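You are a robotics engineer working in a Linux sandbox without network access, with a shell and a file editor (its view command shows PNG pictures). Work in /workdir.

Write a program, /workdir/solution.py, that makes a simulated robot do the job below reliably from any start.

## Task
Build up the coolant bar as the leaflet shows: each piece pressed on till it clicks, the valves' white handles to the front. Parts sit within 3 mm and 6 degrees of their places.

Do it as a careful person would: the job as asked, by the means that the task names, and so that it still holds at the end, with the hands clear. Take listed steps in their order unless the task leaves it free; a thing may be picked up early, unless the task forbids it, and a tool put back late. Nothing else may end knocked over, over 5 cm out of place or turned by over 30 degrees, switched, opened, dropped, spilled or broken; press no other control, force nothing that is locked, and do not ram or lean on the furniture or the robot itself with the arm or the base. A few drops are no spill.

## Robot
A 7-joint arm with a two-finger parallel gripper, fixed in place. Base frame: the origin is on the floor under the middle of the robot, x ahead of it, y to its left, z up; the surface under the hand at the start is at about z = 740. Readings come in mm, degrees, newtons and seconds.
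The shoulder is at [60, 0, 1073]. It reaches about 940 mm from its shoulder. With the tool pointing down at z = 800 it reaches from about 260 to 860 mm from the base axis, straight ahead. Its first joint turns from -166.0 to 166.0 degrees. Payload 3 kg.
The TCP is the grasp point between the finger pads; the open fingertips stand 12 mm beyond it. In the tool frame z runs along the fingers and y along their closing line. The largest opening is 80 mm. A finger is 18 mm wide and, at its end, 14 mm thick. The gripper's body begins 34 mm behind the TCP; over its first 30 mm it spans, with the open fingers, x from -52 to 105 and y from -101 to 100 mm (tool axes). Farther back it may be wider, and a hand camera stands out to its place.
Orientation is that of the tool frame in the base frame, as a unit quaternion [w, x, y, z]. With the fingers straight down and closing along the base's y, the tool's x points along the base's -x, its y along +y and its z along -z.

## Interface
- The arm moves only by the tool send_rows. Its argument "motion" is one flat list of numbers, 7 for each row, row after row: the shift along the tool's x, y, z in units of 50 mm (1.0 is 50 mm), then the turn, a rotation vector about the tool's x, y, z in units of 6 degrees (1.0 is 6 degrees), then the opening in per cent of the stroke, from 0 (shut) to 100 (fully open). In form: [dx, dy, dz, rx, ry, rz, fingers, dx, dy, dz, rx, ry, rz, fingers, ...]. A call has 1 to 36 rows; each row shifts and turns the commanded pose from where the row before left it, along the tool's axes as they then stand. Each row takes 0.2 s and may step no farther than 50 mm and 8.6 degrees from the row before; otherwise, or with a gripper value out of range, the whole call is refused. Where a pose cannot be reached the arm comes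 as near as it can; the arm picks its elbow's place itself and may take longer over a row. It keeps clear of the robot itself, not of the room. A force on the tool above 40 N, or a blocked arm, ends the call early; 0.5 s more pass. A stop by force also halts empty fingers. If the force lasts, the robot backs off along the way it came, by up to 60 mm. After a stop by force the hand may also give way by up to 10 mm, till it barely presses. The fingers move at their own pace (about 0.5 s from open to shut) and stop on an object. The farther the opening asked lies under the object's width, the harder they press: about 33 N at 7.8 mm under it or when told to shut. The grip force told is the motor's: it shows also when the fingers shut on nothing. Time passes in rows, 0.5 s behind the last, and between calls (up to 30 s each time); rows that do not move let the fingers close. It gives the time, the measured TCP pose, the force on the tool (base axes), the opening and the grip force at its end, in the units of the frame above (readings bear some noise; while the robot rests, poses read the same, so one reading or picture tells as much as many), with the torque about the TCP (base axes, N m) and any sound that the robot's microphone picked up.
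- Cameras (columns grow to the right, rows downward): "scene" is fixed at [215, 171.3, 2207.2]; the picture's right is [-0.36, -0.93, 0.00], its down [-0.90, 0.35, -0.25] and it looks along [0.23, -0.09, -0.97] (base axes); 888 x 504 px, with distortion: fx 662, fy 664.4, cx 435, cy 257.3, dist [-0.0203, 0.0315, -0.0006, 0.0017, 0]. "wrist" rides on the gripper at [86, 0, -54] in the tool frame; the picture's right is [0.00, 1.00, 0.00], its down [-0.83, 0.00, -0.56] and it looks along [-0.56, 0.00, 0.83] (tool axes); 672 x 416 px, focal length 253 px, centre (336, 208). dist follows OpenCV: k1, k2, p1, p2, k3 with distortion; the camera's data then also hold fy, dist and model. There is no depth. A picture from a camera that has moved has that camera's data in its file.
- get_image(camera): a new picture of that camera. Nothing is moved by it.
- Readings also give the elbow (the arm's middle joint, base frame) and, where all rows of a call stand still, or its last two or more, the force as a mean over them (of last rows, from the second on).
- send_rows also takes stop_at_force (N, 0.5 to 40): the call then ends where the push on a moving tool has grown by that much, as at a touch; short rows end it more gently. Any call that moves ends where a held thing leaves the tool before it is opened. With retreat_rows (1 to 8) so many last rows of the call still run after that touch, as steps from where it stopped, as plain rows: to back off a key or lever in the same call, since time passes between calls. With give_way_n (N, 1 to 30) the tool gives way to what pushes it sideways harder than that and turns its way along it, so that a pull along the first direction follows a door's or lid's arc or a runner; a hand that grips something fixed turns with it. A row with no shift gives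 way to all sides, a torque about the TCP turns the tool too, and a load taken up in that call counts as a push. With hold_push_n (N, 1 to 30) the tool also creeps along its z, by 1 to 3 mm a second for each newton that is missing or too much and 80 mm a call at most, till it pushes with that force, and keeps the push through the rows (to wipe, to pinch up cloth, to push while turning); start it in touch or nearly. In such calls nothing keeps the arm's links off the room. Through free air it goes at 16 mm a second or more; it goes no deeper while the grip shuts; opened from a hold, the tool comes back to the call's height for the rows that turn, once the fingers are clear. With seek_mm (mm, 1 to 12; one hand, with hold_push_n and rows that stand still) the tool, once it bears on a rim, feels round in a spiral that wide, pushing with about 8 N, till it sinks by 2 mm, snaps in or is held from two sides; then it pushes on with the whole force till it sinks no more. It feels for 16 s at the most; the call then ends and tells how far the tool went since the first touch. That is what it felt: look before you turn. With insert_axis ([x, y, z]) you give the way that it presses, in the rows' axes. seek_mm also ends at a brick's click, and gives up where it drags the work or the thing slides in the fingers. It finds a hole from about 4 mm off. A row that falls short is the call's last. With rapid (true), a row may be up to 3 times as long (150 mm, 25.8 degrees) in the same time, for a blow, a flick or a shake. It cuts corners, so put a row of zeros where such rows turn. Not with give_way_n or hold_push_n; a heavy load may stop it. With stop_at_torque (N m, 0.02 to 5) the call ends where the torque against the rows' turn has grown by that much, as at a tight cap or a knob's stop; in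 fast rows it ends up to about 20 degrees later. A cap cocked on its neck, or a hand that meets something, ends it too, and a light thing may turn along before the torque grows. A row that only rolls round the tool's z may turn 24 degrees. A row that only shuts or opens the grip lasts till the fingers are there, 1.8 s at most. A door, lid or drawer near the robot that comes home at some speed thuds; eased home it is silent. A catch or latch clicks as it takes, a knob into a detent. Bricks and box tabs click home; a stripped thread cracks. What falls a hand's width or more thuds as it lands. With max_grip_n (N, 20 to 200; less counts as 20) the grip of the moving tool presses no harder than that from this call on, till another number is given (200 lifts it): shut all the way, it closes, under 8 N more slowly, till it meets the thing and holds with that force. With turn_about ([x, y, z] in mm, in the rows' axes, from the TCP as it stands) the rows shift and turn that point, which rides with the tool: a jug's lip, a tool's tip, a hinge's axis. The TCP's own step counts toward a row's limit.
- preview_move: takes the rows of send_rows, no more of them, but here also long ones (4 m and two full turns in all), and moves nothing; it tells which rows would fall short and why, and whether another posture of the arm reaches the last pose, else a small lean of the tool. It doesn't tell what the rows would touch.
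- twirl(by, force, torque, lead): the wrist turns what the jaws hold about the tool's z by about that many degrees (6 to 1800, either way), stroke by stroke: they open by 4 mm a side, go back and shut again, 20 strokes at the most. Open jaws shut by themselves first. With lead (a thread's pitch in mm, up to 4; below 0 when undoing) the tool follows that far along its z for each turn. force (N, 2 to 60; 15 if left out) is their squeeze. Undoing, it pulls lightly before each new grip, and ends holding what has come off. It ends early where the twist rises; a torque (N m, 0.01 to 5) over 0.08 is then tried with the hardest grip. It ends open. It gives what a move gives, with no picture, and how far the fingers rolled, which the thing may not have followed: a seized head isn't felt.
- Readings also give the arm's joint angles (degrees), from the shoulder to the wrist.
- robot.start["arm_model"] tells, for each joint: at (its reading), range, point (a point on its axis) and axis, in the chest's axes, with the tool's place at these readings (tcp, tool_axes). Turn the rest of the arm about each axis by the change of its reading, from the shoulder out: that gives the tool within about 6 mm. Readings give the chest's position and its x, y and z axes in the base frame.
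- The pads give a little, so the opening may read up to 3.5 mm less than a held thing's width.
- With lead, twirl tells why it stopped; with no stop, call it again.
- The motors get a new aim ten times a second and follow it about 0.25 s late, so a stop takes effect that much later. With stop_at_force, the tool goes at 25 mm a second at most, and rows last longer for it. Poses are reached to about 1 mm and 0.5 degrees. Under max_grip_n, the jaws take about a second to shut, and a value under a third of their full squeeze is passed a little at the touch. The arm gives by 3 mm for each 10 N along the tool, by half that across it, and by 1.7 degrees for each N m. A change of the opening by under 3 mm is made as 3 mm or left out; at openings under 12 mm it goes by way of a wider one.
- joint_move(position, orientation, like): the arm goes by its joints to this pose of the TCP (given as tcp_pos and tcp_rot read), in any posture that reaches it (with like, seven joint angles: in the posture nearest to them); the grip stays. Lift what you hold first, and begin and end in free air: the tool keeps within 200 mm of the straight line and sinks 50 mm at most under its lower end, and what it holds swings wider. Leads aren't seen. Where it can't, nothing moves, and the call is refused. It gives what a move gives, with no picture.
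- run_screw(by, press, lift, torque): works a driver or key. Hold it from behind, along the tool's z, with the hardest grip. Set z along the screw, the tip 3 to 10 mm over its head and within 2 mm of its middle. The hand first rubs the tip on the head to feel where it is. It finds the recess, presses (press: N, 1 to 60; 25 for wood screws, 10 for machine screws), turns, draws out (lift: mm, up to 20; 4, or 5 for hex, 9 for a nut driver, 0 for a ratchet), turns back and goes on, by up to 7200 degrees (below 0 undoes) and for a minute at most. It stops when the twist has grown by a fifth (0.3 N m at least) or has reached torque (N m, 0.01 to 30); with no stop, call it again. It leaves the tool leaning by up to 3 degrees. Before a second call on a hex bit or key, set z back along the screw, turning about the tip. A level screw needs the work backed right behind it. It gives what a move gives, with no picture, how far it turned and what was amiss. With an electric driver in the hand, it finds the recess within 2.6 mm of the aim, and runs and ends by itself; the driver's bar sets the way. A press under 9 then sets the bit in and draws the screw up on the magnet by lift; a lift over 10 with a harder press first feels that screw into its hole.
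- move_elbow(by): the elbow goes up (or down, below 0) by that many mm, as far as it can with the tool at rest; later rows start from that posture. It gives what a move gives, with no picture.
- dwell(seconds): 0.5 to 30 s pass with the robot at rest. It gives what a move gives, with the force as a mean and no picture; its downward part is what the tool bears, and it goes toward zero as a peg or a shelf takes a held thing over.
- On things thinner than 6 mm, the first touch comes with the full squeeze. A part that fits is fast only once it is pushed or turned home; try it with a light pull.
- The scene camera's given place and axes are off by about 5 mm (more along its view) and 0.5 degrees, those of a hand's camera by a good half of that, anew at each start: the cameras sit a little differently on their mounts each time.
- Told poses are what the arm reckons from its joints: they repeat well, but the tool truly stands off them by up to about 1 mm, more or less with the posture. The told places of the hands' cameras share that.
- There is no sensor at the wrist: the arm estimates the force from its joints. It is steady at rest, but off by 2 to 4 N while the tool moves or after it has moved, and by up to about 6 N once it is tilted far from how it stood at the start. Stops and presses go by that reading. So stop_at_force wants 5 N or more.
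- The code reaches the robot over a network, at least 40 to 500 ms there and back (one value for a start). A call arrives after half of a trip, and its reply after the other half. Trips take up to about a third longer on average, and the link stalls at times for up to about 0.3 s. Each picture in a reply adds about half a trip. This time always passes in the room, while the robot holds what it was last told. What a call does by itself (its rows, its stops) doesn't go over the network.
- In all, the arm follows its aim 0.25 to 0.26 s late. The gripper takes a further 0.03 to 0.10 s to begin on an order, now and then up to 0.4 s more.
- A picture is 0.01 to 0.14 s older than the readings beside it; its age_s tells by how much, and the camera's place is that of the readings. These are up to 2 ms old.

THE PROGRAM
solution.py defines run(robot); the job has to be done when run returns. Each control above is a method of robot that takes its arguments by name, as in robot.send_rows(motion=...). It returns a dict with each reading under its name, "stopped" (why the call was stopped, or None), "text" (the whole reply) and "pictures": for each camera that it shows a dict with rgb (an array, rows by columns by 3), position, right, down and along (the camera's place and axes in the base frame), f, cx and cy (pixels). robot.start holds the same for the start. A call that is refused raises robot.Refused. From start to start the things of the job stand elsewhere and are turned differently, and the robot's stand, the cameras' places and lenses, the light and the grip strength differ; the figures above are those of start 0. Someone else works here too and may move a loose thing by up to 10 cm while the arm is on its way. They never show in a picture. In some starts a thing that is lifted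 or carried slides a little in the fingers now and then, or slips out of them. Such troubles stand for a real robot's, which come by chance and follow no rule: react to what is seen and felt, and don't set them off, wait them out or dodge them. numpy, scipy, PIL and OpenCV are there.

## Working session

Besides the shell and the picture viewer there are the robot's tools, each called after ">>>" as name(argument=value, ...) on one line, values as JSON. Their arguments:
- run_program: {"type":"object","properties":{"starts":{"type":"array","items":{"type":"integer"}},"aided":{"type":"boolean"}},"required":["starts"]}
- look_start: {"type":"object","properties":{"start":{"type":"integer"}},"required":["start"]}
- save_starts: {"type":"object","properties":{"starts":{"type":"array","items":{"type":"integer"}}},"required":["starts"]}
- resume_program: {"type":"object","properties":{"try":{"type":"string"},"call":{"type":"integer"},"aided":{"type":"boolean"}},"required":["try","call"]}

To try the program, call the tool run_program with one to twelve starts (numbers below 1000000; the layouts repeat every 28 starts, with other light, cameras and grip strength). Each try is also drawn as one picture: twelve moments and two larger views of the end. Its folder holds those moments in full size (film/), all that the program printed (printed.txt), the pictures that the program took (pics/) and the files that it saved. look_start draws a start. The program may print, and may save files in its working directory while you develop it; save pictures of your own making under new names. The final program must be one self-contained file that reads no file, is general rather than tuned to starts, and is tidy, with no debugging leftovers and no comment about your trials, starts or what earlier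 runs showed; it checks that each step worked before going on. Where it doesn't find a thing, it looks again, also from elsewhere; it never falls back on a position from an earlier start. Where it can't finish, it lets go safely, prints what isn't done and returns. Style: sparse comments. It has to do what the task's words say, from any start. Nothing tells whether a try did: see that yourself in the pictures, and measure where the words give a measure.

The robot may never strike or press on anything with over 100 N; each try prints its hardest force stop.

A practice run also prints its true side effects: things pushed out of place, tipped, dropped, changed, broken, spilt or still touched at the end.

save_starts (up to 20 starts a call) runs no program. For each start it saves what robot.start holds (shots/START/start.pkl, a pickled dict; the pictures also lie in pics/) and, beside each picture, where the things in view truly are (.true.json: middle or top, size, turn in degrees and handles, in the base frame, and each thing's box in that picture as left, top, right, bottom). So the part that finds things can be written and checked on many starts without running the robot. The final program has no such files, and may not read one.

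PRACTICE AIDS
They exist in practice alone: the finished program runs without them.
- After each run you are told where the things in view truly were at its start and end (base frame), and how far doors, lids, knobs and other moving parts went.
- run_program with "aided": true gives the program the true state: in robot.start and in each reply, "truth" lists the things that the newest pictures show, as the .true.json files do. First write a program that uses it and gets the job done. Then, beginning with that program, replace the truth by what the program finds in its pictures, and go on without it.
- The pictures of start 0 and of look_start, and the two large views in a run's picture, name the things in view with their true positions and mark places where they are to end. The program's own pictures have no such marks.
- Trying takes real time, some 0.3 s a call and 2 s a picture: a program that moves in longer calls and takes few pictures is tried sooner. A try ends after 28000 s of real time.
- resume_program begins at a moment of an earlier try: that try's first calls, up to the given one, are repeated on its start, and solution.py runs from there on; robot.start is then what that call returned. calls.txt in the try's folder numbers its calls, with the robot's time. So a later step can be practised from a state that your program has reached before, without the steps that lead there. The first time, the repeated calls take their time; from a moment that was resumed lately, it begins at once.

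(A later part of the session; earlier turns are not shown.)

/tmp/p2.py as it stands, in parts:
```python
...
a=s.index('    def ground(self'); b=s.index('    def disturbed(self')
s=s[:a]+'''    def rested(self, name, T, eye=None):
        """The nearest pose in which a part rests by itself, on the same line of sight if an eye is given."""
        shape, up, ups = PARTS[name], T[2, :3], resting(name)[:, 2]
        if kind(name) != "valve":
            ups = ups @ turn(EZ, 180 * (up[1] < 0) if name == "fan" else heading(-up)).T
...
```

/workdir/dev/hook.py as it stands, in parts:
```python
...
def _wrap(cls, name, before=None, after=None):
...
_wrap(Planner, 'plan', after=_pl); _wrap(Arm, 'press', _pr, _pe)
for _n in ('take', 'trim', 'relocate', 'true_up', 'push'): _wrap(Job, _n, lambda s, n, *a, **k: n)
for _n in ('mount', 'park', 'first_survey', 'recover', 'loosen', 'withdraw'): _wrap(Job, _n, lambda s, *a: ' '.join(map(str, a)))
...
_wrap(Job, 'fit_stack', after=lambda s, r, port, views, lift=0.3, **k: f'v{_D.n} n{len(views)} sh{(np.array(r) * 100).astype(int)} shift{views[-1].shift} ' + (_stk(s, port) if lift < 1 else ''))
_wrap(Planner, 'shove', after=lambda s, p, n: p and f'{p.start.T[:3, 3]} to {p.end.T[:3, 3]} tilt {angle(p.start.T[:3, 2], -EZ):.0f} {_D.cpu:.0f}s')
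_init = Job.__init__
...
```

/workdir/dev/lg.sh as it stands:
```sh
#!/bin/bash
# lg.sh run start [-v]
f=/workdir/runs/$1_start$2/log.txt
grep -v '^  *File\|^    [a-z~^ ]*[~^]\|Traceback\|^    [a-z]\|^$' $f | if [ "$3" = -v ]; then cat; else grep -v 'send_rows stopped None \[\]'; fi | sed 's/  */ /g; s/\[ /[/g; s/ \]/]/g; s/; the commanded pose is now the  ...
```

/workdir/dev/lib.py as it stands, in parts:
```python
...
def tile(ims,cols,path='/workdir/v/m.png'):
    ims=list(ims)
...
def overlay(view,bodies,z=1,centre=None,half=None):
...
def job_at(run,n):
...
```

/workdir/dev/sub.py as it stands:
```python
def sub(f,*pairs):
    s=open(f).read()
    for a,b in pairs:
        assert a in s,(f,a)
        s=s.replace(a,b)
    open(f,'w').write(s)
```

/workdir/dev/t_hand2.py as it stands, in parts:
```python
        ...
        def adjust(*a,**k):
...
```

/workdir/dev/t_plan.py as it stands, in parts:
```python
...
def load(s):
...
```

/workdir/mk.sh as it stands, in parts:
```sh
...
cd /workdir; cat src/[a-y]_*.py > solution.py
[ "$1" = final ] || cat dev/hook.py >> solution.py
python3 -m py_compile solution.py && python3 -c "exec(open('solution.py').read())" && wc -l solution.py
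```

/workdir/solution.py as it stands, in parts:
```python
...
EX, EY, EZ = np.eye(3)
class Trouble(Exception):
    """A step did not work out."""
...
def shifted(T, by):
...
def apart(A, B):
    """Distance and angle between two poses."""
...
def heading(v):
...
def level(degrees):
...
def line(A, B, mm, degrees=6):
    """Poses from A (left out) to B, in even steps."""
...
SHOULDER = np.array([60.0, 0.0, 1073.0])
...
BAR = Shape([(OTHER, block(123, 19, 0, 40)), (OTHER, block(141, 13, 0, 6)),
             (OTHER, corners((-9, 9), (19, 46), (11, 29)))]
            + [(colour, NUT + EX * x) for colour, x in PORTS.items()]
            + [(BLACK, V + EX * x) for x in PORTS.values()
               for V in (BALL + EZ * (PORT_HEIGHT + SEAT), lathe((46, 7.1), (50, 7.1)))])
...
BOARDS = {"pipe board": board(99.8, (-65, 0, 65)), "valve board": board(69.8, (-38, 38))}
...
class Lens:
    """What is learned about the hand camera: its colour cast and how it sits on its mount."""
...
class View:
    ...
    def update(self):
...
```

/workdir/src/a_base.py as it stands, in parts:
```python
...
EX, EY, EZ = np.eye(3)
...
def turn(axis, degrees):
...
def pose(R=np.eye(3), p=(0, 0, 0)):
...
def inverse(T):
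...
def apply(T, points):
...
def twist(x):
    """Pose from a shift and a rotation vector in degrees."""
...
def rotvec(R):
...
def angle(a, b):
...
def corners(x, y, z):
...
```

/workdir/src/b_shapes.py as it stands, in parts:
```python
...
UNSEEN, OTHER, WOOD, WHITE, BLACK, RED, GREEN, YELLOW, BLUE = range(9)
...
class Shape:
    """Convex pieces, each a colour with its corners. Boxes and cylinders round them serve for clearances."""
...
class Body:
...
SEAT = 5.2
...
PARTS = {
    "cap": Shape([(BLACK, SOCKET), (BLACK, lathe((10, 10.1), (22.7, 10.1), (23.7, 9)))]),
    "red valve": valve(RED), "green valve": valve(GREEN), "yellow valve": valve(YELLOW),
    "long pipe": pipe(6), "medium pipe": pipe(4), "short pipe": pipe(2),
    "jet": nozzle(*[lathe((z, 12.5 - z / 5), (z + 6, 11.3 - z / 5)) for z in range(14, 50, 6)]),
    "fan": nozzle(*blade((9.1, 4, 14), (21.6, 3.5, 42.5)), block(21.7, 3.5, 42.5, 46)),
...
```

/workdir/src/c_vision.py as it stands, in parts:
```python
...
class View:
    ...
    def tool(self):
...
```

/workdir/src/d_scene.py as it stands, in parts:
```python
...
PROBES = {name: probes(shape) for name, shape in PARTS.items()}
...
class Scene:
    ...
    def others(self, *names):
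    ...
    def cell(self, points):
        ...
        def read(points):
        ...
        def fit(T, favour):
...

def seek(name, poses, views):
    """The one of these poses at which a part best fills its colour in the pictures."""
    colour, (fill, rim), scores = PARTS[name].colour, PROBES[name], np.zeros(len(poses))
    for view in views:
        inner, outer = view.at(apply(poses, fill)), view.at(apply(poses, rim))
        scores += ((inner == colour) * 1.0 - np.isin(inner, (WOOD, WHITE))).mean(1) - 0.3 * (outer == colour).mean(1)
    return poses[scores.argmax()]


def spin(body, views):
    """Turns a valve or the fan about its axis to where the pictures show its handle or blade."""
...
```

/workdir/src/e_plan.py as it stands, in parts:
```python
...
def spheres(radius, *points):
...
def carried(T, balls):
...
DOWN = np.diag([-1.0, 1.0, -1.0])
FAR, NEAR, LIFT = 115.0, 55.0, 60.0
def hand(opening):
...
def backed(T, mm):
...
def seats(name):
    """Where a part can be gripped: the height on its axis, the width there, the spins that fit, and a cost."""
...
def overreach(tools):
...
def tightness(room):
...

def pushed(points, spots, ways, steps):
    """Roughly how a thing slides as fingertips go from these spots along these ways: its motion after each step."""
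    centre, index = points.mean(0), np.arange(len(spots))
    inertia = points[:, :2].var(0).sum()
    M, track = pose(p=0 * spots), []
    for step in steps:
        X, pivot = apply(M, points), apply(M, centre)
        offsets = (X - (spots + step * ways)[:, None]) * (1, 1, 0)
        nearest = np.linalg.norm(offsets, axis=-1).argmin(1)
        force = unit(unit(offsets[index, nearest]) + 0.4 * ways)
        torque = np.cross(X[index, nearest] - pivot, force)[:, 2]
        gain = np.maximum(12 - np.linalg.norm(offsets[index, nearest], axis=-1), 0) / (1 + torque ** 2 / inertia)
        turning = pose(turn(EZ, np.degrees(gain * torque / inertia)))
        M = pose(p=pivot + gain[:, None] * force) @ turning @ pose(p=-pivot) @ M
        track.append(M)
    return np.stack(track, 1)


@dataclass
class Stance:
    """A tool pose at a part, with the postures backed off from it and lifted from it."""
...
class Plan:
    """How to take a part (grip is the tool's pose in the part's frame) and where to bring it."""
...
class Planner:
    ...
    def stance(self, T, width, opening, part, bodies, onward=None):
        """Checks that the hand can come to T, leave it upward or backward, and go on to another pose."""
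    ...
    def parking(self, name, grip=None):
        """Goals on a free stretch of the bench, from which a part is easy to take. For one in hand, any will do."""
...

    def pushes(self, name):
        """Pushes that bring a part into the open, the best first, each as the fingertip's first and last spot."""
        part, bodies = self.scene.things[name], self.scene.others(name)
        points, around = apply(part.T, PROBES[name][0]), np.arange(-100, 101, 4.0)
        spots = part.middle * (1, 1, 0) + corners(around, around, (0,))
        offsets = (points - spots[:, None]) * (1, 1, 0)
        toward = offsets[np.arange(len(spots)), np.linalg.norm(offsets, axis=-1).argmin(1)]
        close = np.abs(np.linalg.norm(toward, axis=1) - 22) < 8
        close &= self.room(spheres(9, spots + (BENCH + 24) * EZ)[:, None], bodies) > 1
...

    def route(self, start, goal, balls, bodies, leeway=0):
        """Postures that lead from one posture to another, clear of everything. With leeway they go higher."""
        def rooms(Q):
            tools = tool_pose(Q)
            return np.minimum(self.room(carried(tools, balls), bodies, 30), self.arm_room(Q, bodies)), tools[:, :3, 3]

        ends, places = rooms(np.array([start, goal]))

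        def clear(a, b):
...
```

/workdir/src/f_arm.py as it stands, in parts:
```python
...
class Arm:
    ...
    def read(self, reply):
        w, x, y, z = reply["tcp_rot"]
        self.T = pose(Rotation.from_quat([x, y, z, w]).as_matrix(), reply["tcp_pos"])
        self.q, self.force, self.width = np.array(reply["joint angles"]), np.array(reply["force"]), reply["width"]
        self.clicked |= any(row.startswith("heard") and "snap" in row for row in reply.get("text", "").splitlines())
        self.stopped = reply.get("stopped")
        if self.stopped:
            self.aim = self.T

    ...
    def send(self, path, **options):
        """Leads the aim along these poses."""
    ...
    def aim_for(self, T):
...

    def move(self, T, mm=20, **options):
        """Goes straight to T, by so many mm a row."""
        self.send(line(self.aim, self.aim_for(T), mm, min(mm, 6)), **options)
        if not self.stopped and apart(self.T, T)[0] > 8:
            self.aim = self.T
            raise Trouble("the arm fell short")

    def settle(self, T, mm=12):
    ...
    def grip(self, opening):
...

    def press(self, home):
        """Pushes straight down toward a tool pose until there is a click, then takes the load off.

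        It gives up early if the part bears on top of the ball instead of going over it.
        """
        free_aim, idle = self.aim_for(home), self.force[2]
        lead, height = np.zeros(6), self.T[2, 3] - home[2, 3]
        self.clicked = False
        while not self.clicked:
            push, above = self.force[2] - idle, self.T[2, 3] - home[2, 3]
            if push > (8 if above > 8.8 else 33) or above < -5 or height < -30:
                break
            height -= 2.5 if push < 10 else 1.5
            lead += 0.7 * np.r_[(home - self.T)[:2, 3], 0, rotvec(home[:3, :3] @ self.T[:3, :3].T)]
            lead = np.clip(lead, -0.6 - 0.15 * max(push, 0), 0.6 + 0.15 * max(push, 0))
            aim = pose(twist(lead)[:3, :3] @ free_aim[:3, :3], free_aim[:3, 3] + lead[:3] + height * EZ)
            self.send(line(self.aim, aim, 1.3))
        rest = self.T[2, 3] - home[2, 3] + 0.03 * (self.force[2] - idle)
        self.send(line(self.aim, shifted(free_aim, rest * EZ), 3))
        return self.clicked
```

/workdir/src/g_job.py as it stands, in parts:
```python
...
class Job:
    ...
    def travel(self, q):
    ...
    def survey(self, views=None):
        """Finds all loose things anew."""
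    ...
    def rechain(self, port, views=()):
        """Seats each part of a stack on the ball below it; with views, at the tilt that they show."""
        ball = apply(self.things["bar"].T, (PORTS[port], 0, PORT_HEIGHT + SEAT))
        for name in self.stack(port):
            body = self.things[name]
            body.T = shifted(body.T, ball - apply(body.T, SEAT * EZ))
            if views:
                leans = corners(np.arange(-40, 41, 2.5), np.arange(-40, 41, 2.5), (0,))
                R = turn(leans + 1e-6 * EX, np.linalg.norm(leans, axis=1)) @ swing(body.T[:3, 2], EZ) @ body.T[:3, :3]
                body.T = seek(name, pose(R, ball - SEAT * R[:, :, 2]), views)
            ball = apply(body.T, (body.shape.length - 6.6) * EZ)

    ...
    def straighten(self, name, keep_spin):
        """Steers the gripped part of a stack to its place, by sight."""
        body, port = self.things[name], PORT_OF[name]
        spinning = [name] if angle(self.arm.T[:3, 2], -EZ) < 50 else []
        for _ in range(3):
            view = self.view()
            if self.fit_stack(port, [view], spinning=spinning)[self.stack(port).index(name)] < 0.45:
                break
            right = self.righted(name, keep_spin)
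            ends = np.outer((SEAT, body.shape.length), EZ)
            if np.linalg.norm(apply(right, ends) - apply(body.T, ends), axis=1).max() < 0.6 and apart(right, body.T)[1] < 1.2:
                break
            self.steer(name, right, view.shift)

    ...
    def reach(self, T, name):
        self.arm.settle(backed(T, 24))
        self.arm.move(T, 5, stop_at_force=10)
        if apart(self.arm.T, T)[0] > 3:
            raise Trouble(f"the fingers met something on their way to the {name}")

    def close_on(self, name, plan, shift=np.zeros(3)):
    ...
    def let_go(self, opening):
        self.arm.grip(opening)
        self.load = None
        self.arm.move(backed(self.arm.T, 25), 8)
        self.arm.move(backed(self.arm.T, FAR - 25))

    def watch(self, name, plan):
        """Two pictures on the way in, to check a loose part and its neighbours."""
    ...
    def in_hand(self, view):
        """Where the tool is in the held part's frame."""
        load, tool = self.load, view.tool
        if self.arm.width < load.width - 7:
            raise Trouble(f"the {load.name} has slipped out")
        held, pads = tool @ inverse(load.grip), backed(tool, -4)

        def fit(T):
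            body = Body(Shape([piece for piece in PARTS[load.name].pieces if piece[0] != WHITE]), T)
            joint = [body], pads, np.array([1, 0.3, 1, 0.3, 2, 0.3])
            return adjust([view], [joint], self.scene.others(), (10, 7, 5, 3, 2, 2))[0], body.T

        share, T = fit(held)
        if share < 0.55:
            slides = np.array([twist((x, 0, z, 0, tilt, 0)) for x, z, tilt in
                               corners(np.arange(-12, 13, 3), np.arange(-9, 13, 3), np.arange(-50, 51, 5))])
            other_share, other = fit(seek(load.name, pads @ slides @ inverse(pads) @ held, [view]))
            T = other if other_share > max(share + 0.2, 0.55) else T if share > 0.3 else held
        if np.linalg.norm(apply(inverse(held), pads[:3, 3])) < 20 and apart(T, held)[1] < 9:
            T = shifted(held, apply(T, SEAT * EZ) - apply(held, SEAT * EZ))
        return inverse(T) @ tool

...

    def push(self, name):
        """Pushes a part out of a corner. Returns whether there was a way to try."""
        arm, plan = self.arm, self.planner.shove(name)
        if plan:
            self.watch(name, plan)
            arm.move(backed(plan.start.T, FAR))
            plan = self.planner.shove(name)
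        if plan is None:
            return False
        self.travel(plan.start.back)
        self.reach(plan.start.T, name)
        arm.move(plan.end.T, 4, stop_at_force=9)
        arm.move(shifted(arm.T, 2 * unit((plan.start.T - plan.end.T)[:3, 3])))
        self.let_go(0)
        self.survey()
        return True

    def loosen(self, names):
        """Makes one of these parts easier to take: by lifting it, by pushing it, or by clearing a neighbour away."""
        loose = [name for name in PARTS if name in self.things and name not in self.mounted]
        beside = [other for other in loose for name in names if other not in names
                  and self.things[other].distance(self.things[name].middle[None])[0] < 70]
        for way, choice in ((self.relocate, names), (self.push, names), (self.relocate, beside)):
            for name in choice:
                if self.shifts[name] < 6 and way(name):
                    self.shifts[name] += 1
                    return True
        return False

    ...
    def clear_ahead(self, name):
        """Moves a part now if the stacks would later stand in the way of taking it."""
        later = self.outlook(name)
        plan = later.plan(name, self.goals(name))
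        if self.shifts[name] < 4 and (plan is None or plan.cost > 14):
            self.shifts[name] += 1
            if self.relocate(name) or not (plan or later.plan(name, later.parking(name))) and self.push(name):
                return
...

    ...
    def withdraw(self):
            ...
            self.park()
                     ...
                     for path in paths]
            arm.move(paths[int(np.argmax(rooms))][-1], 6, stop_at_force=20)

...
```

```bash
cd /workdir && python3 - <<'E'
exec(open('dev/sub.py').read())
sub('src/d_scene.py',('''def seek(name, poses, views):
    """The one of these poses at which a part best fills its colour in the pictures."""
''','''def filling(name, poses, views):
    """How well a part fills its colour in the pictures, at each of these poses."""
'''),('''    return poses[scores.argmax()]


def spin''','''    return scores


def seek(name, poses, views):
    return poses[filling(name, poses, views).argmax()]


def spin'''))
sub('src/g_job.py',('''            return adjust([view], [joint], self.scene.others(), (10, 7, 5, 3, 2, 2))[0], body.T

        share, T = fit(held)
        if share < 0.55:
            slides = np.array([twist((x, 0, z, 0, tilt, 0)) for x, z, tilt in
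                               corners(np.arange(-12, 13, 3), np.arange(-9, 13, 3), np.arange(-50, 51, 5))])
            other_share, other = fit(seek(load.name, pads @ slides @ inverse(pads) @ held, [view]))
            T = other if other_share > max(share + 0.2, 0.55) else T if share > 0.3 else held
''','''            share = adjust([view], [joint], self.scene.others(), (10, 7, 5, 3, 2, 2))[0]
            return share, share + filling(load.name, body.T[None], [view])[0], body.T

        share, score, T = fit(held)
        fits = [(score + 0.2, T if share > 0.3 else held)]
        for tilt in range(-60, 61, 15) if share < 0.6 else ():
            slides = np.array([twist((x, 0, z, 0, tilt + more, 0)) for x, z, more in
                               corners(np.arange(-12, 13, 2), np.arange(-10, 13, 2), (-5, 0, 5))])
            share, score, T = fit(seek(load.name, pads @ slides @ inverse(pads) @ held, [view]))
            fits += [(score - abs(tilt) / 400, T)] * int(share > 0.45)
        T = max(fits, key=lambda found: found[0])[1]
'''))
E
OMP_NUM_THREADS=1 python3 dev/t_hand2.py '01[1-4]*' | awk '$(NF-3)>3.5 || $(NF-2)>5 || $(NF-5)>8|| NF<3'
```

```text
12.1 22 red valve before 6.7 3 after 6.0 2 0.65 0.65
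12.1 23 red valve before 7.4 1 after 6.7 2 0.76 0.76
12.10 110 fan before 3.1 4 after 3.6 4 0.38 0.38
12.7 83 fan before 1.8 7 after 1.5 7 0.54 0.54
12.7 94 fan before 3.1 11 after 2.7 11 0.43 0.55
13.0 88 fan before 0.8 6 after 0.7 6 0.59 0.59
13.4 140 fan before 3.8 3 after 3.9 3 0.82 0.82
13.4 180 jet before 3.0 6 after 0.8 6 0.52 0.82
13.4 181 jet before 0.9 6 after 1.1 6 0.69 0.69
13.6 40 red valve before 4.7 2 after 4.9 1 0.74 0.74
13.6 41 red valve before 4.7 1 after 5.1 1 0.84 0.84
13.6 166 jet before 8.3 6 after 0.7 6 0.22 0.84
13.6 167 jet before 2.4 6 after 14.5 6 0.43 0.75
13.6 168 jet before 0.4 6 after 0.2 6 0.54 0.8
14.1 171 jet before 16.0 32 after 3.6 7 0.2 0.85
14.1 172 jet before 16.4 32 after 5.4 7 0.14 0.82
14.5 71 yellow valve before 1.2 1 after 4.5 1 0.37 0.61awk: cmd. line:1: (FILENAME=- FNR=30) fatal: attempt to access field -1
```

```bash
cd /workdir && cat > dev/t_hand3.py <<'E'
exec(open('/workdir/dev/lib.py').read())
ims=[]
for run,n,nm in (('013_start6',167,'jet nozzle'),('014_start1',171,'jet nozzle'),('014_start5',71,'yellow valve')):
    j,v,d=job_at(run,n); L=j.load; t=d['truth'][nm]; _a=adjust; P=PARTS[L.name].points; out=[]
    def adjust(*a,**k):
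        o=_a(*a,**k); T=a[1][0][0][0].T; m=inverse(backed(v.tool,-4))@T@L.grip@backed(pose(),-4)
        out.append('%.2f %.2f e%.1f x%.0f z%.0f t%.0f'%(o[0],filling(L.name,T[None],[v])[0],np.linalg.norm(apply(T,(P.min(0)+P.max(0))/2)-t['centre']),m[0,3],m[2,3],rotvec(m[:3,:3])[1])); return o
    g=j.in_hand(v); adjust=_a; print(' | '.join(out))
    ims.append(overlay(v,[Body(PARTS[L.name],v.tool@inverse(g))],2,apply(v.tool,(0,0,5)),110))
tile(ims,3)
E
python3 dev/t_hand3.py
```

```text
0.43 0.88 e1.0 x-0 z0 t4 | 0.27 0.83 e3.7 x-9 z14 t-53 | 0.13 0.84 e7.2 x-2 z10 t-41 | 0.34 0.93 e5.7 x-7 z13 t-21 | 0.61 0.93 e10.9 x-11 z14 t-14 | 0.75 0.92 e13.0 x-12 z12 t-5 | 0.49 0.90 e13.8 x-12 z9 t4 | 0.27 0.86 e15.3 x-12 z6 t22 | 0.33 0.86 e14.1 x-8 z2 t40 | 0.53 0.83 e22.6 x-12 z5 t64
0.20 0.60 e13.2 x2 z3 t3 | 0.23 0.69 e22.1 x-5 z11 t-67 | 0.13 0.67 e19.4 x-0 z9 t-40 | 0.11 0.70 e15.1 x-2 z12 t-36 | 0.14 0.73 e9.3 x-2 z10 t-12 | 0.21 0.73 e5.1 x-5 z10 t2 | 0.29 0.83 e2.2 x-4 z6 t24 | 0.69 0.92 e4.4 x-7 z9 t31 | 0.85 0.89 e3.6 x-6 z7 t39 | 0.84 0.85 e9.2 x-6 z8 t56
0.37 0.89 e1.4 x0 z-0 t0 | 0.23 0.88 e6.6 x14 z-4 t-49 | 0.26 0.89 e7.7 x11 z-3 t-44 | 0.24 0.86 e9.6 x3 z-0 t-29 | 0.41 0.88 e8.5 x-3 z5 t-6 | 0.61 0.89 e4.5 x-3 z5 t2 | 0.58 0.89 e3.1 x-3 z4 t5 | 0.38 0.87 e2.5 x-5 z8 t16 | 0.03 0.75 e9.2 x2 z11 t41 | 0.10 0.57 e11.5 x-6 z12 t56
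```

View /workdir/v/m.png

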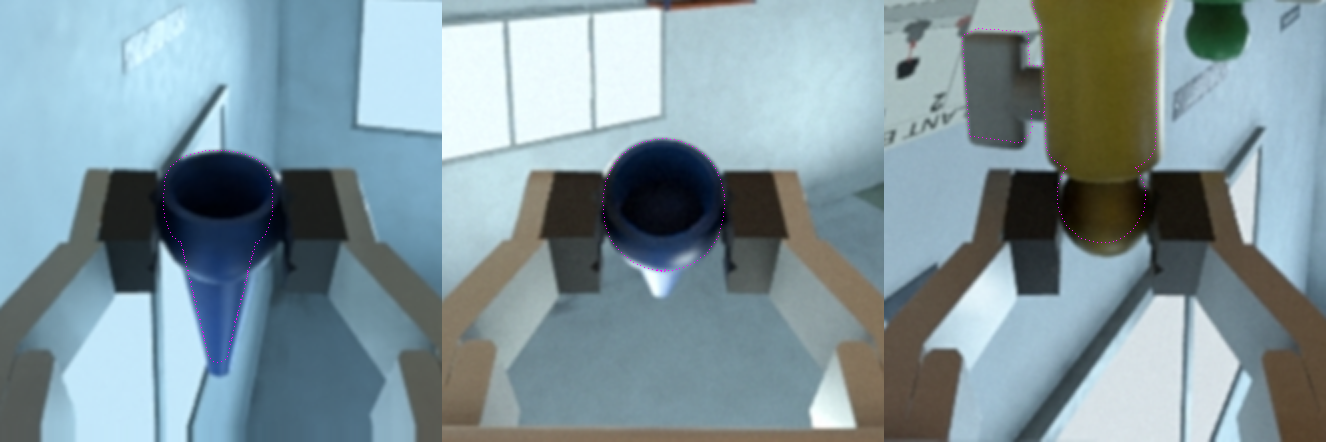

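```bash
cd /workdir && python3 - <<'E'
exec(open('dev/sub.py').read())
s=open('src/g_job.py').read()
a=s.index('        def fit(T):\n            body = Body(Shape('); b=s.index('        if np.linalg.norm(apply(inverse(held), pads')
s=s[:a]+'''        gripped = apply(inverse(held), pads[:3, 3])

        def merit(poses):
            slides = np.linalg.norm(apply(poses, gripped) - pads[:3, 3], axis=1)
            return filling(load.name, poses, [view]) - slides / 60 - angle(poses[:, :3, 2], held[:3, 2]) / 400

        def fit(T):
            body = Body(Shape([piece for piece in PARTS[load.name].pieces if piece[0] != WHITE]), T)
            joint = [body], pads, np.array([1, 0.3, 1, 0.3, 2, 0.3])
            share = adjust([view], [joint], self.scene.others(), (10, 7, 5, 3, 2, 2))[0]
            return share, share + merit(body.T[None])[0], body.T

        share, score, T = fit(held)
        fits = [(score + 0.15, T if share > 0.3 else held)]
        for tilt in range(-60, 61, 15) if share < 0.6 else ():
            slides = corners(np.arange(-12, 13, 2), np.arange(-10, 13, 2), (tilt - 5, tilt, tilt + 5))
            poses = pads @ pose(turn(EY, slides[:, 2]), slides[:, [0, 0, 1]] * (1, 0, 1)) @ inverse(pads) @ held
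            share, score, T = fit(poses[merit(poses).argmax()])
            fits += [(score, T)] * int(share > 0.45)
        T = max(fits, key=lambda found: found[0])[1]
'''+s[b:]
s=s.replace('''        held, pads = tool @ inverse(load.grip), backed(tool, -4)

        gripped''','''        held, pads = tool @ inverse(load.grip), backed(tool, -4)
        gripped''').replace('if np.linalg.norm(apply(inverse(held), pads[:3, 3])) < 20 and','if np.linalg.norm(gripped) < 20 and')
open('src/g_job.py','w').write(s)
sub('src/g_job.py',('''                body.T = seek(name, pose(R, ball - SEAT * R[:, :, 2]), views)
''','''                poses = pose(R, ball - SEAT * R[:, :, 2])
                body.T = poses[filling(name, poses, views).argmax()]
'''))
sub('src/d_scene.py',('''def seek(name, poses, views):
    return poses[filling(name, poses, views).argmax()]


''',''))
E
OMP_NUM_THREADS=1 python3 dev/t_hand2.py '01[1-4]*' | awk 'NF<3 || $(NF-3)>3.5 || $(NF-2)>7 || $(NF-5)>8 || $(NF-6)>5'; python3 dev/show.py 4 2 013.6:40 013.6:41 012.1:23 012.7:94
```

```text
12.1 22 red valve before 6.7 3 after 6.0 2 0.65 0.65
12.1 23 red valve before 7.4 1 after 6.7 2 0.76 0.76
12.10 110 fan before 3.1 4 after 3.6 4 0.38 0.41
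12.7 94 fan before 3.1 11 after 1.5 3 0.43 0.62
13.4 140 fan before 3.8 3 after 3.9 3 0.82 0.82
13.6 40 red valve before 4.7 2 after 4.9 1 0.74 0.74
13.6 41 red valve before 4.7 1 after 5.1 1 0.84 0.84
13.6 166 jet before 8.3 6 after 1.8 6 0.22 0.73
13.6 168 jet before 0.4 6 after 4.1 3 0.54 0.78
13.7 120 jet before 4.0 0 after 1.8 9 0.49 0.74
14.1 171 jet before 16.0 32 after 7.9 23 0.2 0.65
14.1 172 jet before 16.4 32 after 7.5 23 0.14 0.55
332 45.06344676017761
```

View /workdir/v/m.png

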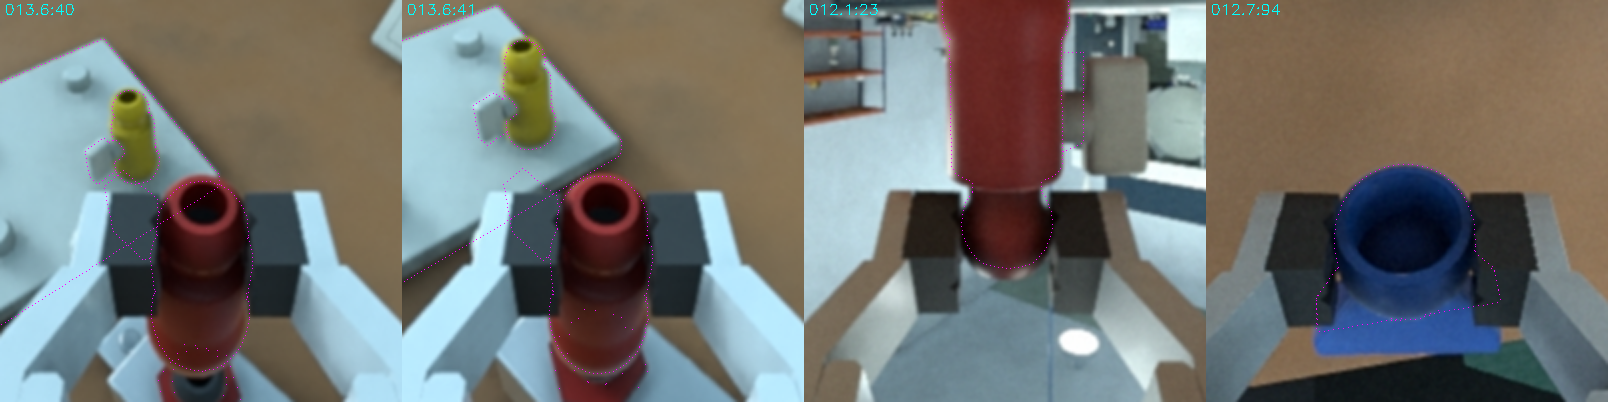

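```bash
cd /workdir && cp -r src /workdir/dev/src_014 && python3 - <<'E'
exec(open('dev/sub.py').read())
def cut(f,a,b,new):
    s=open(f).read(); i=s.index(a); k=s.index(b,i); open(f,'w').write(s[:i]+new+s[k:])
# arm
sub('src/f_arm.py',('''        self.clicked |= any(row.startswith("heard") and "snap" in row for row in reply.get("text", "").splitlines())
''','''        heard = " ".join(row for row in reply.get("text", "").splitlines() if row.startswith("heard"))
        if "snap" in heard or "pop" in heard:
            self.clicked = heard.rfind("snap") > heard.rfind("pop")
'''),('''    def move(self, T, mm=20, **options):
        """Goes straight to T, by so many mm a row."""
        self.send(line(self.aim, self.aim_for(T), mm, min(mm, 6)), **options)
        if not self.stopped and apart(self.T, T)[0] > 8:
            self.aim = self.T
            raise Trouble("the arm fell short")
''','''    def toward(self, T, mm=20, **options):
        """Goes straight toward T, by so many mm a row. Returns False if the arm falls short."""
        self.send(line(self.aim, self.aim_for(T), mm, min(mm, 6)), **options)
        if self.stopped or apart(self.T, T)[0] < 8:
            return True
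        self.aim = self.T
        return False

    def move(self, T, mm=20, **options):
        if not self.toward(T, mm, **options):
            raise Trouble("the arm fell short")
'''),('''    def press(self, home):''','''    def touch(self, T):
        """Comes down onto something at about T, until it bears a few newtons. Returns whether it does."""
        self.settle(shifted(T, 4 * EZ), 5)
        idle = self.force[2]
        for _ in range(9):
            self.send(shifted(self.aim, -EZ)[None])
            if self.force[2] - idle > 3.5:
                return True
        return False

    def press(self, home):'''))
# planner
cut('src/e_plan.py','def pushed(points','@dataclass\nclass Stance','')
cut('src/e_plan.py','    def pushes(self, name)','    def route(','''    def slides(self, name):
        """Shifts along a lying part's axis that bring it into the open, the best first."""
        part, bodies = self.scene.things[name], self.scene.others(name)
        steps, yaw = np.arange(5, 161, 5.0), heading(part.T[:3, 2])
        shifts = steps[:, None] * level(yaw + np.array([0, 7, -7, 180, 187, 173]))[:, None]
        room = self.room(carried(shifted(part.T, shifts), spheres(0, PROBES[name][0])), bodies, 2, -np.inf)
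        free = np.cumprod(room > np.minimum(room[:, :1].max(), 1.5) - 1, 1)
        way, step = np.nonzero(free * (steps % 15 == 0))
        shifts, ease = shifts[way, step], np.full(len(way), -8.0)
        for (height, width, spins, _), half in itertools.product(seats(name), (0, 180) if len(way) else ()):
            if spins is None:
                tools = pose(turn(EZ, yaw + half) @ DOWN, apply(part.T, height * EZ) + 4 * EZ + shifts)
                ease = np.maximum(ease, self.room(carried(tools, hand(width + 8)), bodies, 18, -np.inf))
        space = self.scene.space(name)[self.scene.cell(part.middle + shifts)]
        merit = ease + 0.1 * np.minimum(space, 60) - 0.03 * steps[step] - 2 * (way % 3 > 0)
        merit -= 0.1 * np.maximum(np.linalg.norm(part.middle + shifts - SHOULDER, axis=1) - 850, 0)
        return shifts[np.argsort(-merit)]

    def drag(self, name):
        """A way to slide a lying part into the open, with the shut fingertips pressed on top of it."""
        part, bodies = self.scene.things[name], self.scene.others(name)
        if abs(part.T[2, 2]) > 0.5:
            return None
        crest = max((apply(part.T, height * EZ) + width / 2 * EZ for height, width, _, _ in seats(name)),
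                    key=lambda point: point[2] - 0.02 * np.linalg.norm(point - part.middle))
        yaw, lean = corners(heading(part.T[:3, 2]) + np.arange(0, 360, 30), (0, 15, -15, 30, -30), (0,)).T[:2]
        tips = np.outer(-8 * np.sign(lean), EX) + 12.5 * EZ
        tools = pose(turn(EZ, yaw) @ DOWN @ turn(EY, lean), crest) @ pose(p=-tips)
        costs = np.abs(lean) / 15 + tightness(self.room(carried(tools, hand(0)), bodies)) + overreach(tools)
        budget = 150
        for shift in self.slides(name):
            found = []
            ends = costs + tightness(self.room(carried(shifted(tools, shift), hand(0)), bodies))
            for i in np.argsort(ends)[:min(np.isfinite(ends).sum(), 20, budget)]:
                start = self.stance(shifted(tools[i], 2 * EZ), 0, 0, part, bodies, shifted(tools[i], shift))
                end = start and self.stance(shifted(tools[i], shift), 0, 0, self.scene.things["bar"], bodies)
                budget -= 1
                if end:
                    start.T = tools[i]
                    found.append(Plan(inverse(part.T) @ tools[i], 0, 0, start, end, ends[i] + start.cost + end.cost))
            if found:
                return min(found, key=lambda plan: plan.cost)
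        return None

''')
# job
cut('src/g_job.py','    def push(self, name)','    def loosen(','''    def drag(self, name):
        """Slides a part out of a corner. Returns whether there was a way to try."""
        arm, plan = self.arm, self.planner.drag(name)
        if plan:
            self.watch(name, plan)
            arm.move(backed(plan.start.T, FAR))
            plan = self.planner.drag(name)
        if plan is None:
            return False
        self.travel(plan.start.back)
        arm.move(backed(shifted(plan.start.T, 4 * EZ), 20))
        if arm.touch(plan.start.T):
            arm.send(line(arm.aim, shifted(arm.aim, (plan.end.T - plan.start.T)[:3, 3]), 4), stop_at_force=15)
        arm.move(shifted(arm.T, 8 * EZ), 3)
        self.let_go(0)
        self.survey()
        return True

''')
sub('src/g_job.py',('by lifting it, by pushing it, or','by lifting it, by sliding it, or'),('(self.push, names)','(self.drag, names)'),('and self.push(name)','and self.drag(name)'),
('''        self.arm.move(backed(self.arm.T, FAR - 25))''','''        self.arm.toward(backed(self.arm.T, FAR - 25))'''),
('''            arm.move(paths[int(np.argmax(rooms))][-1], 6, stop_at_force=20)''','''            arm.toward(paths[int(np.argmax(rooms))][-1], 6, stop_at_force=20)'''),
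('''        self.arm.move(T, 5, stop_at_force=10)
        if apart(self.arm.T, T)[0] > 3:
            raise Trouble(f"the fingers met something on their way to the {name}")
''','''        for _ in range(3):
            self.arm.move(T, 5, stop_at_force=10)
            if apart(self.arm.T, T)[0] < (3 if self.arm.stopped else 1.6):
                return
            if self.arm.stopped:
                raise Trouble(f"the fingers met something on their way to the {name}")
'''))
sub('dev/hook.py',("'true_up', 'push')","'true_up', 'drag')"),("_wrap(Planner, 'shove',","_wrap(Arm, 'touch', after=lambda s, r, T: f'{r} {(s.T - T)[:3, 3]} F {s.force}'); _wrap(Planner, 'drag',"))
E
cat > dev/mktest.py <<'E'
# mktest.py RUN N 'statements' : solution.py that restores the job's knowledge and runs the statements (for resume_program)
exec(open('/workdir/dev/lib.py').read())
import base64,zlib,os
j,v,d=job_at(sys.argv[1].replace('.','_start'),int(sys.argv[2]))
S=dict(things={n:b.T for n,b in j.things.items()},mounted=j.mounted,lens=vars(j.lens),grid=j.scene.grid[0,0],heaps=[(h[0].astype(np.float32),h[1],h[2]) for h in j.scene.heaps],bench=j.scene.bench)
os.system('cd /workdir; ./mk.sh')
open('/workdir/solution.py','a').write(f'''
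import base64,zlib
def _run(robot):
    global bench_heading
    S=_pk.loads(zlib.decompress(base64.b64decode({base64.b64encode(zlib.compress(pickle.dumps(S)))!r})))
    r=robot.dwell(seconds=0.5); r['pictures']={{'scene':None}}; robot.start=r; bench_heading=lambda p:0
    j=Job(robot); sh={{**PARTS,**BOARDS,'bar':BAR}}; j.arm.opening=80 if j.arm.width>78 else j.arm.width
    j.things.update({{n:Body(sh[n],T) for n,T in S['things'].items()}}); j.mounted|=S['mounted']
    j.lens=Lens.__new__(Lens); vars(j.lens).update(S['lens']); j.scene.grid=j.scene.grid-j.scene.grid[0,0]+S['grid']; j.scene.heaps,j.scene.bench=S['heaps'],S['bench']
    {sys.argv[3]}
''')
E
sed -n '/^class Scene/,/def plane/p' src/d_scene.py | head -50; cat > dev/t_drag.py <<'E'
exec(open('/workdir/dev/lib.py').read())
for n in (13,21,29,37,45,130):
    j,v,d=job_at('014_start12',n); t0=time.time(); p=j.planner.drag('jet'); B=inverse(j.things['bar'].T)
    print(n,apply(B,j.things['jet'].middle),p and (B[:3,:3]@(p.end.T-p.start.T)[:3,3],round(angle(p.start.T[:3,2],-EZ)),round(p.cost,1)),'%.1fs'%(time.time()-t0),end=' ')
    if p: j.things['jet'].T=shifted(j.things['jet'].T,(p.end.T-p.start.T)[:3,3]); q=j.planner.plan('jet',j.planner.parking('jet')); print(q and q.cost)
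    else: print()
E
OMP_NUM_THREADS=1 python3 dev/t_drag.py
```

```text
class Scene:
    """What stands on the bench."""

    def __init__(self, bearing):
        self.centre_on(bearing)
        self.things = {}
        self.mounted = set()
        self.bench = np.ones(self.grid.shape[:2], bool)
        self.heaps = [heap(self.bench, 275)]

    def centre_on(self, bearing):
        steps = np.arange(-860, 860, CELL)
        self.grid = np.stack(np.meshgrid(steps, steps, [0.0], indexing="ij"), -1)[:, :, 0] + 650 * level(bearing)

    def others(self, *names):
        return [body for name, body in self.things.items() if name not in names]

    def space(self, name):
        """For each cell, how far it is to the bench's edge or to anything but this part."""
        return ndimage.distance_transform_edt(self.bench & ~self.footprint(self.others(name), 0)) * CELL

    def cell(self, points):
        index = np.round((points[..., :2] - self.grid[0, 0, :2]) / CELL).astype(int)
        return tuple(np.moveaxis(np.clip(index, 0, len(self.grid) - 1), -1, 0))

    def plane(self, views, height):
13 [-58.6  45.    9.5] (array([-149.8,   -7.3,   -0. ]), 0, np.float64(0.5)) 2.9s 5.498577432715395
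21 [-42.   42.6   9.9] (array([-92.9,  49. ,  -0. ]), 0, np.float64(1.7)) 0.9s 4.680279058102136
29 [-36.   49.    9.7] (array([-97.7,  38.5,  -0. ]), 0, np.float64(2.2)) 1.8s 4.120741020903177
37 [-14.   65.8   8.8] (array([-20.9,  56.3,  -0. ]), 15, np.float64(3.3)) 0.6s 3.857122164016132
45 [-12.   60.1   9.6] None 1.3s 
130 [-12.   60.1   9.6] None 2.3s 
```

```bash
cd /workdir && python3 - <<'E'
exec(open('dev/sub.py').read())
sub('src/e_plan.py',('''        yaw, lean = corners(heading(part.T[:3, 2]) + np.arange(0, 360, 30), (0, 15, -15, 30, -30), (0,)).T[:2]
        tips = np.outer(-8 * np.sign(lean), EX) + 12.5 * EZ
''','''        yaw, lean, aside = corners(heading(part.T[:3, 2]) + np.arange(0, 360, 30), (0, 15, -15, 30, -30), (0, 8, -8)).T
        tips = np.column_stack([-8 * np.sign(lean), aside, np.full(len(yaw), 12.5)])
'''),('''        costs = np.abs(lean) / 15 + tightness(self.room(carried(tools, hand(0)), bodies)) + overreach(tools)
''','''        costs = np.abs(lean) / 15 + np.abs(aside) / 8 + overreach(tools)
        costs += tightness(self.room(carried(tools, hand(0)), bodies))
'''))
E
OMP_NUM_THREADS=1 python3 dev/t_drag.py; python3 dev/mktest.py 014.12 12 "j.drag('jet'); j.relocate('jet'); j.survey()"
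```

```text
13 [-58.6  45.    9.5] (array([-149.8,   -7.3,   -0. ]), 0, np.float64(0.5)) 2.5s 5.498577432715395
21 [-42.   42.6   9.9] (array([-92.9,  49. ,  -0. ]), 0, np.float64(1.7)) 1.7s 4.680279058102136
29 [-36.   49.    9.7] (array([-97.7,  38.5,  -0. ]), 0, np.float64(1.9)) 1.8s 4.120741020903177
37 [-14.   65.8   8.8] (array([-20.9,  56.3,  -0. ]), 15, np.float64(3.3)) 1.6s 3.857122164016132
45 [-12.   60.1   9.6] None 3.4s 
130 [-12.   60.1   9.6] None 5.5s 
2096 solution.py
```

>>> resume_program(try="014_start12", call=44, aided=true)

```text
start 12: the program ran to its end; ended at 269 s after 78 calls; force stops 0; side effects: none; picture: runs/015_start12/film.png
truly, at the start (base frame, mm): blanking cap middle [441.0, 540.0, 752.0], turned 63.0 degrees; red valve middle [307.0, 671.0, 761.0], turned 151.0 degrees; green valve middle [202.0, 574.0, 750.0], turned 163.0 degrees; yellow valve middle [347.0, 581.0, 781.0], turned -65.0 degrees; long jointed pipe middle [871.0, 252.0, 823.0], turned -42.0 degrees; short jointed pipe middle [630.0, 185.0, 753.0], turned -164.0 degrees; medium jointed pipe middle [803.0, 256.0, 765.0], turned 90.0 degrees; jet nozzle middle [553.0, 494.0, 749.0], turned 91.0 degrees; fan nozzle middle [436.0, 395.0, 750.0], turned 130.0 degrees; rose nozzle middle [607.0, 232.0, 759.0], turned 155.0 degrees; valve board middle [307.0, 612.0, 751.0], turned -77.0 degrees
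truly, at the end (base frame, mm): blanking cap middle [441.0, 540.0, 752.0], turned 63.0 degrees; red valve middle [307.0, 671.0, 761.0], turned 151.0 degrees; green valve middle [202.0, 574.0, 750.0], turned 163.0 degrees; yellow valve middle [347.0, 581.0, 781.0], turned -65.0 degrees; long jointed pipe middle [871.0, 252.0, 823.0], turned -42.0 degrees; short jointed pipe middle [630.0, 185.0, 753.0], turned -164.0 degrees; medium jointed pipe middle [803.0, 256.0, 765.0], turned 90.0 degrees; jet nozzle middle [549.0, 498.0, 749.0], turned 91.0 degrees; fan nozzle middle [436.0, 395.0, 750.0], turned 130.0 degrees; rose nozzle middle [607.0, 232.0, 759.0], turned 155.0 degrees; pipe board middle [844.0, 223.0, 751.0], turned -42.0 degrees
t 268.2 mounted 0
```

```bash
cd /workdir && dev/lg.sh 015 12 -v | cut -c1-200 | head -20; python3 dev/show.py 3 2 015.12:2:jet 015.12:6:jet 015.12:7:jet
```

```text
 104 c1 drag jet
 104 c1 drag -> [566.7 482.1 779.3] to [455.6 582.9 779.3] tilt 0 2s
 114 c7 watch -> v2 err [0.6 -0.1 -0.1] tilt 105.0/104
 117 c8 drag -> [567. 482.1 778.8] to [454. 580.8 778.8] tilt 0 2s
 136 c19 touch -> True [0.3 -0.3 0.6] F [-1.3 -0.9 3.7]
 151 c24 survey 
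 200 c53 survey -> v8 eye [-1.2 -0.2 0.2 5.9 10.6 0.] missing [] 23s
 200 c53 relocate jet
 200 c53 plan -> jet None 1s
 200 c53 survey 
 268 c78 survey -> v14 eye [-1.2 -0.2 0.2 5.9 10.6 0.] missing [] 18s
 268 c78 END []
```

View /workdir/v/m.png

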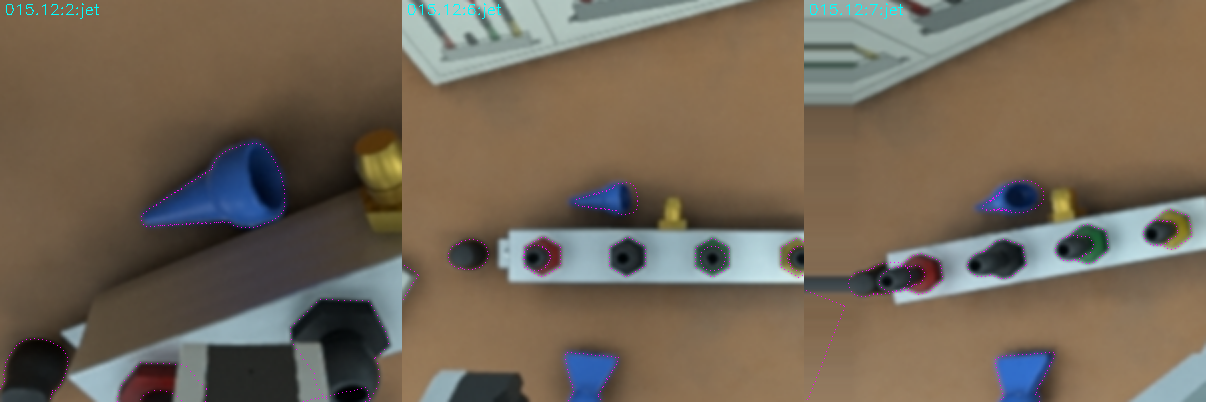

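```bash
cd /workdir && python3 dev/mktest.py 014.12 12 "
    arm=j.arm; plan=j.planner.drag('jet'); j.watch('jet',plan); arm.move(backed(plan.start.T,FAR)); plan=j.planner.drag('jet'); j.travel(plan.start.back); arm.move(backed(plan.start.T,24)); arm.touch(plan.start.T)
    arm.send(shifted(arm.aim,-2*EZ)[None]); d=unit((plan.end.T-plan.start.T)[:3,3]); _D.verbose=True; _D.ref=plan.start.T[:3,3]
    for i in range(8):
        arm.send(line(arm.aim,shifted(arm.aim,d*6),1.5)); j.view(); _log(_D.truth.get('jet nozzle',{}).get('centre'),_D.truth.get('jet nozzle',{}).get('tilt'),d)
"
```

```text
2096 solution.py
```

>>> resume_program(try="014_start12", call=44, aided=true)

```text
start 12: the program ran to its end; ended at 160 s after 36 calls; force stops 0; side effects: none; picture: runs/016_start12/film.png
truly, at the start (base frame, mm): blanking cap middle [441.0, 540.0, 752.0], turned 63.0 degrees; red valve middle [307.0, 671.0, 761.0], turned 151.0 degrees; green valve middle [202.0, 574.0, 750.0], turned 163.0 degrees; yellow valve middle [347.0, 581.0, 781.0], turned -65.0 degrees; long jointed pipe middle [871.0, 252.0, 823.0], turned -42.0 degrees; short jointed pipe middle [630.0, 185.0, 753.0], turned -164.0 degrees; medium jointed pipe middle [803.0, 256.0, 765.0], turned 90.0 degrees; jet nozzle middle [553.0, 494.0, 749.0], turned 91.0 degrees; fan nozzle middle [436.0, 395.0, 750.0], turned 130.0 degrees; rose nozzle middle [607.0, 232.0, 759.0], turned 155.0 degrees; valve board middle [307.0, 612.0, 751.0], turned -77.0 degrees
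truly, at the end (base frame, mm): red valve middle [307.0, 671.0, 761.0], turned 151.0 degrees; green valve middle [202.0, 574.0, 750.0], turned 163.0 degrees; yellow valve middle [347.0, 581.0, 781.0], turned -65.0 degrees; long jointed pipe middle [871.0, 252.0, 823.0], turned -42.0 degrees; short jointed pipe middle [630.0, 185.0, 753.0], turned -164.0 degrees; medium jointed pipe middle [803.0, 256.0, 765.0], turned 90.0 degrees; jet nozzle middle [541.0, 507.0, 749.0], turned 91.0 degrees; fan nozzle middle [436.0, 395.0, 750.0], turned 130.0 degrees; rose nozzle middle [607.0, 232.0, 759.0], turned 155.0 degrees; valve board middle [307.0, 612.0, 751.0], turned -77.0 degrees; leaflet middle [749.0, 643.0, 873.0], turned -30.0 degrees; pipe board middle [844.0, 223.0, 751.0], turned -42.0 degrees
t 159.4 mounted 0
```

```bash
cd /workdir && dev/lg.sh 016 12 -v | cut -c1-200 | sed 's/send_rows stopped None//' | tail -19
```

```text
 118 c8 drag -> [566.9 482.1 778.8] to [454.1 580.9 778.8] tilt 0 2s
 137 c19 touch -> True [-0. -0.6 1.] F [-0.5 -0.8 3.6]
 140 c21  [] [-2.2 2.4 0.6] [2.4, -3.2, 6.5] 0.0
 140 c22 [551.0, 497.0, 749.0] 104 [-0.8 0.7 0.]
 143 c23  [] [-6.9 6.8 0.4] [3.9, -4.3, 6.6] 0.0
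 143 c24 [549.0, 499.0, 749.0] 104 [-0.8 0.7 0.]
 146 c25  [] [-11.6 10.6 0.7] [3.3, -3.0, 6.7] 0.0
 146 c26 [545.0, 503.0, 749.0] 104 [-0.8 0.7 0.]
 148 c27  [] [-16.1 14.6 1.] [3.6, -2.2, 6.5] 0.0
 148 c28 [542.0, 505.0, 749.0] 104 [-0.8 0.7 0.]
 151 c29  [] [-21.6 19. -0.9] [0.9, -2.5, 5.0] 0.0
 151 c30 [541.0, 506.0, 749.0] 104 [-0.8 0.7 0.]
 154 c31  [] [-27.1 23.4 -2.3] [0.3, -1.5, 2.0] 0.0
 154 c32 [541.0, 507.0, 749.0] 104 [-0.8 0.7 0.]
 157 c33  [] [-31.6 27.2 -3.2] [0.2, -0.9, -0.6] 0.0
 157 c34 [541.0, 507.0, 749.0] 104 [-0.8 0.7 0.]
 159 c35  [] [-35.7 31.3 -2.9] [0.5, -0.7, -0.9] 0.0
 159 c36 [541.0, 507.0, 749.0] 104 [-0.8 0.7 0.]
 159 c36 END []
```

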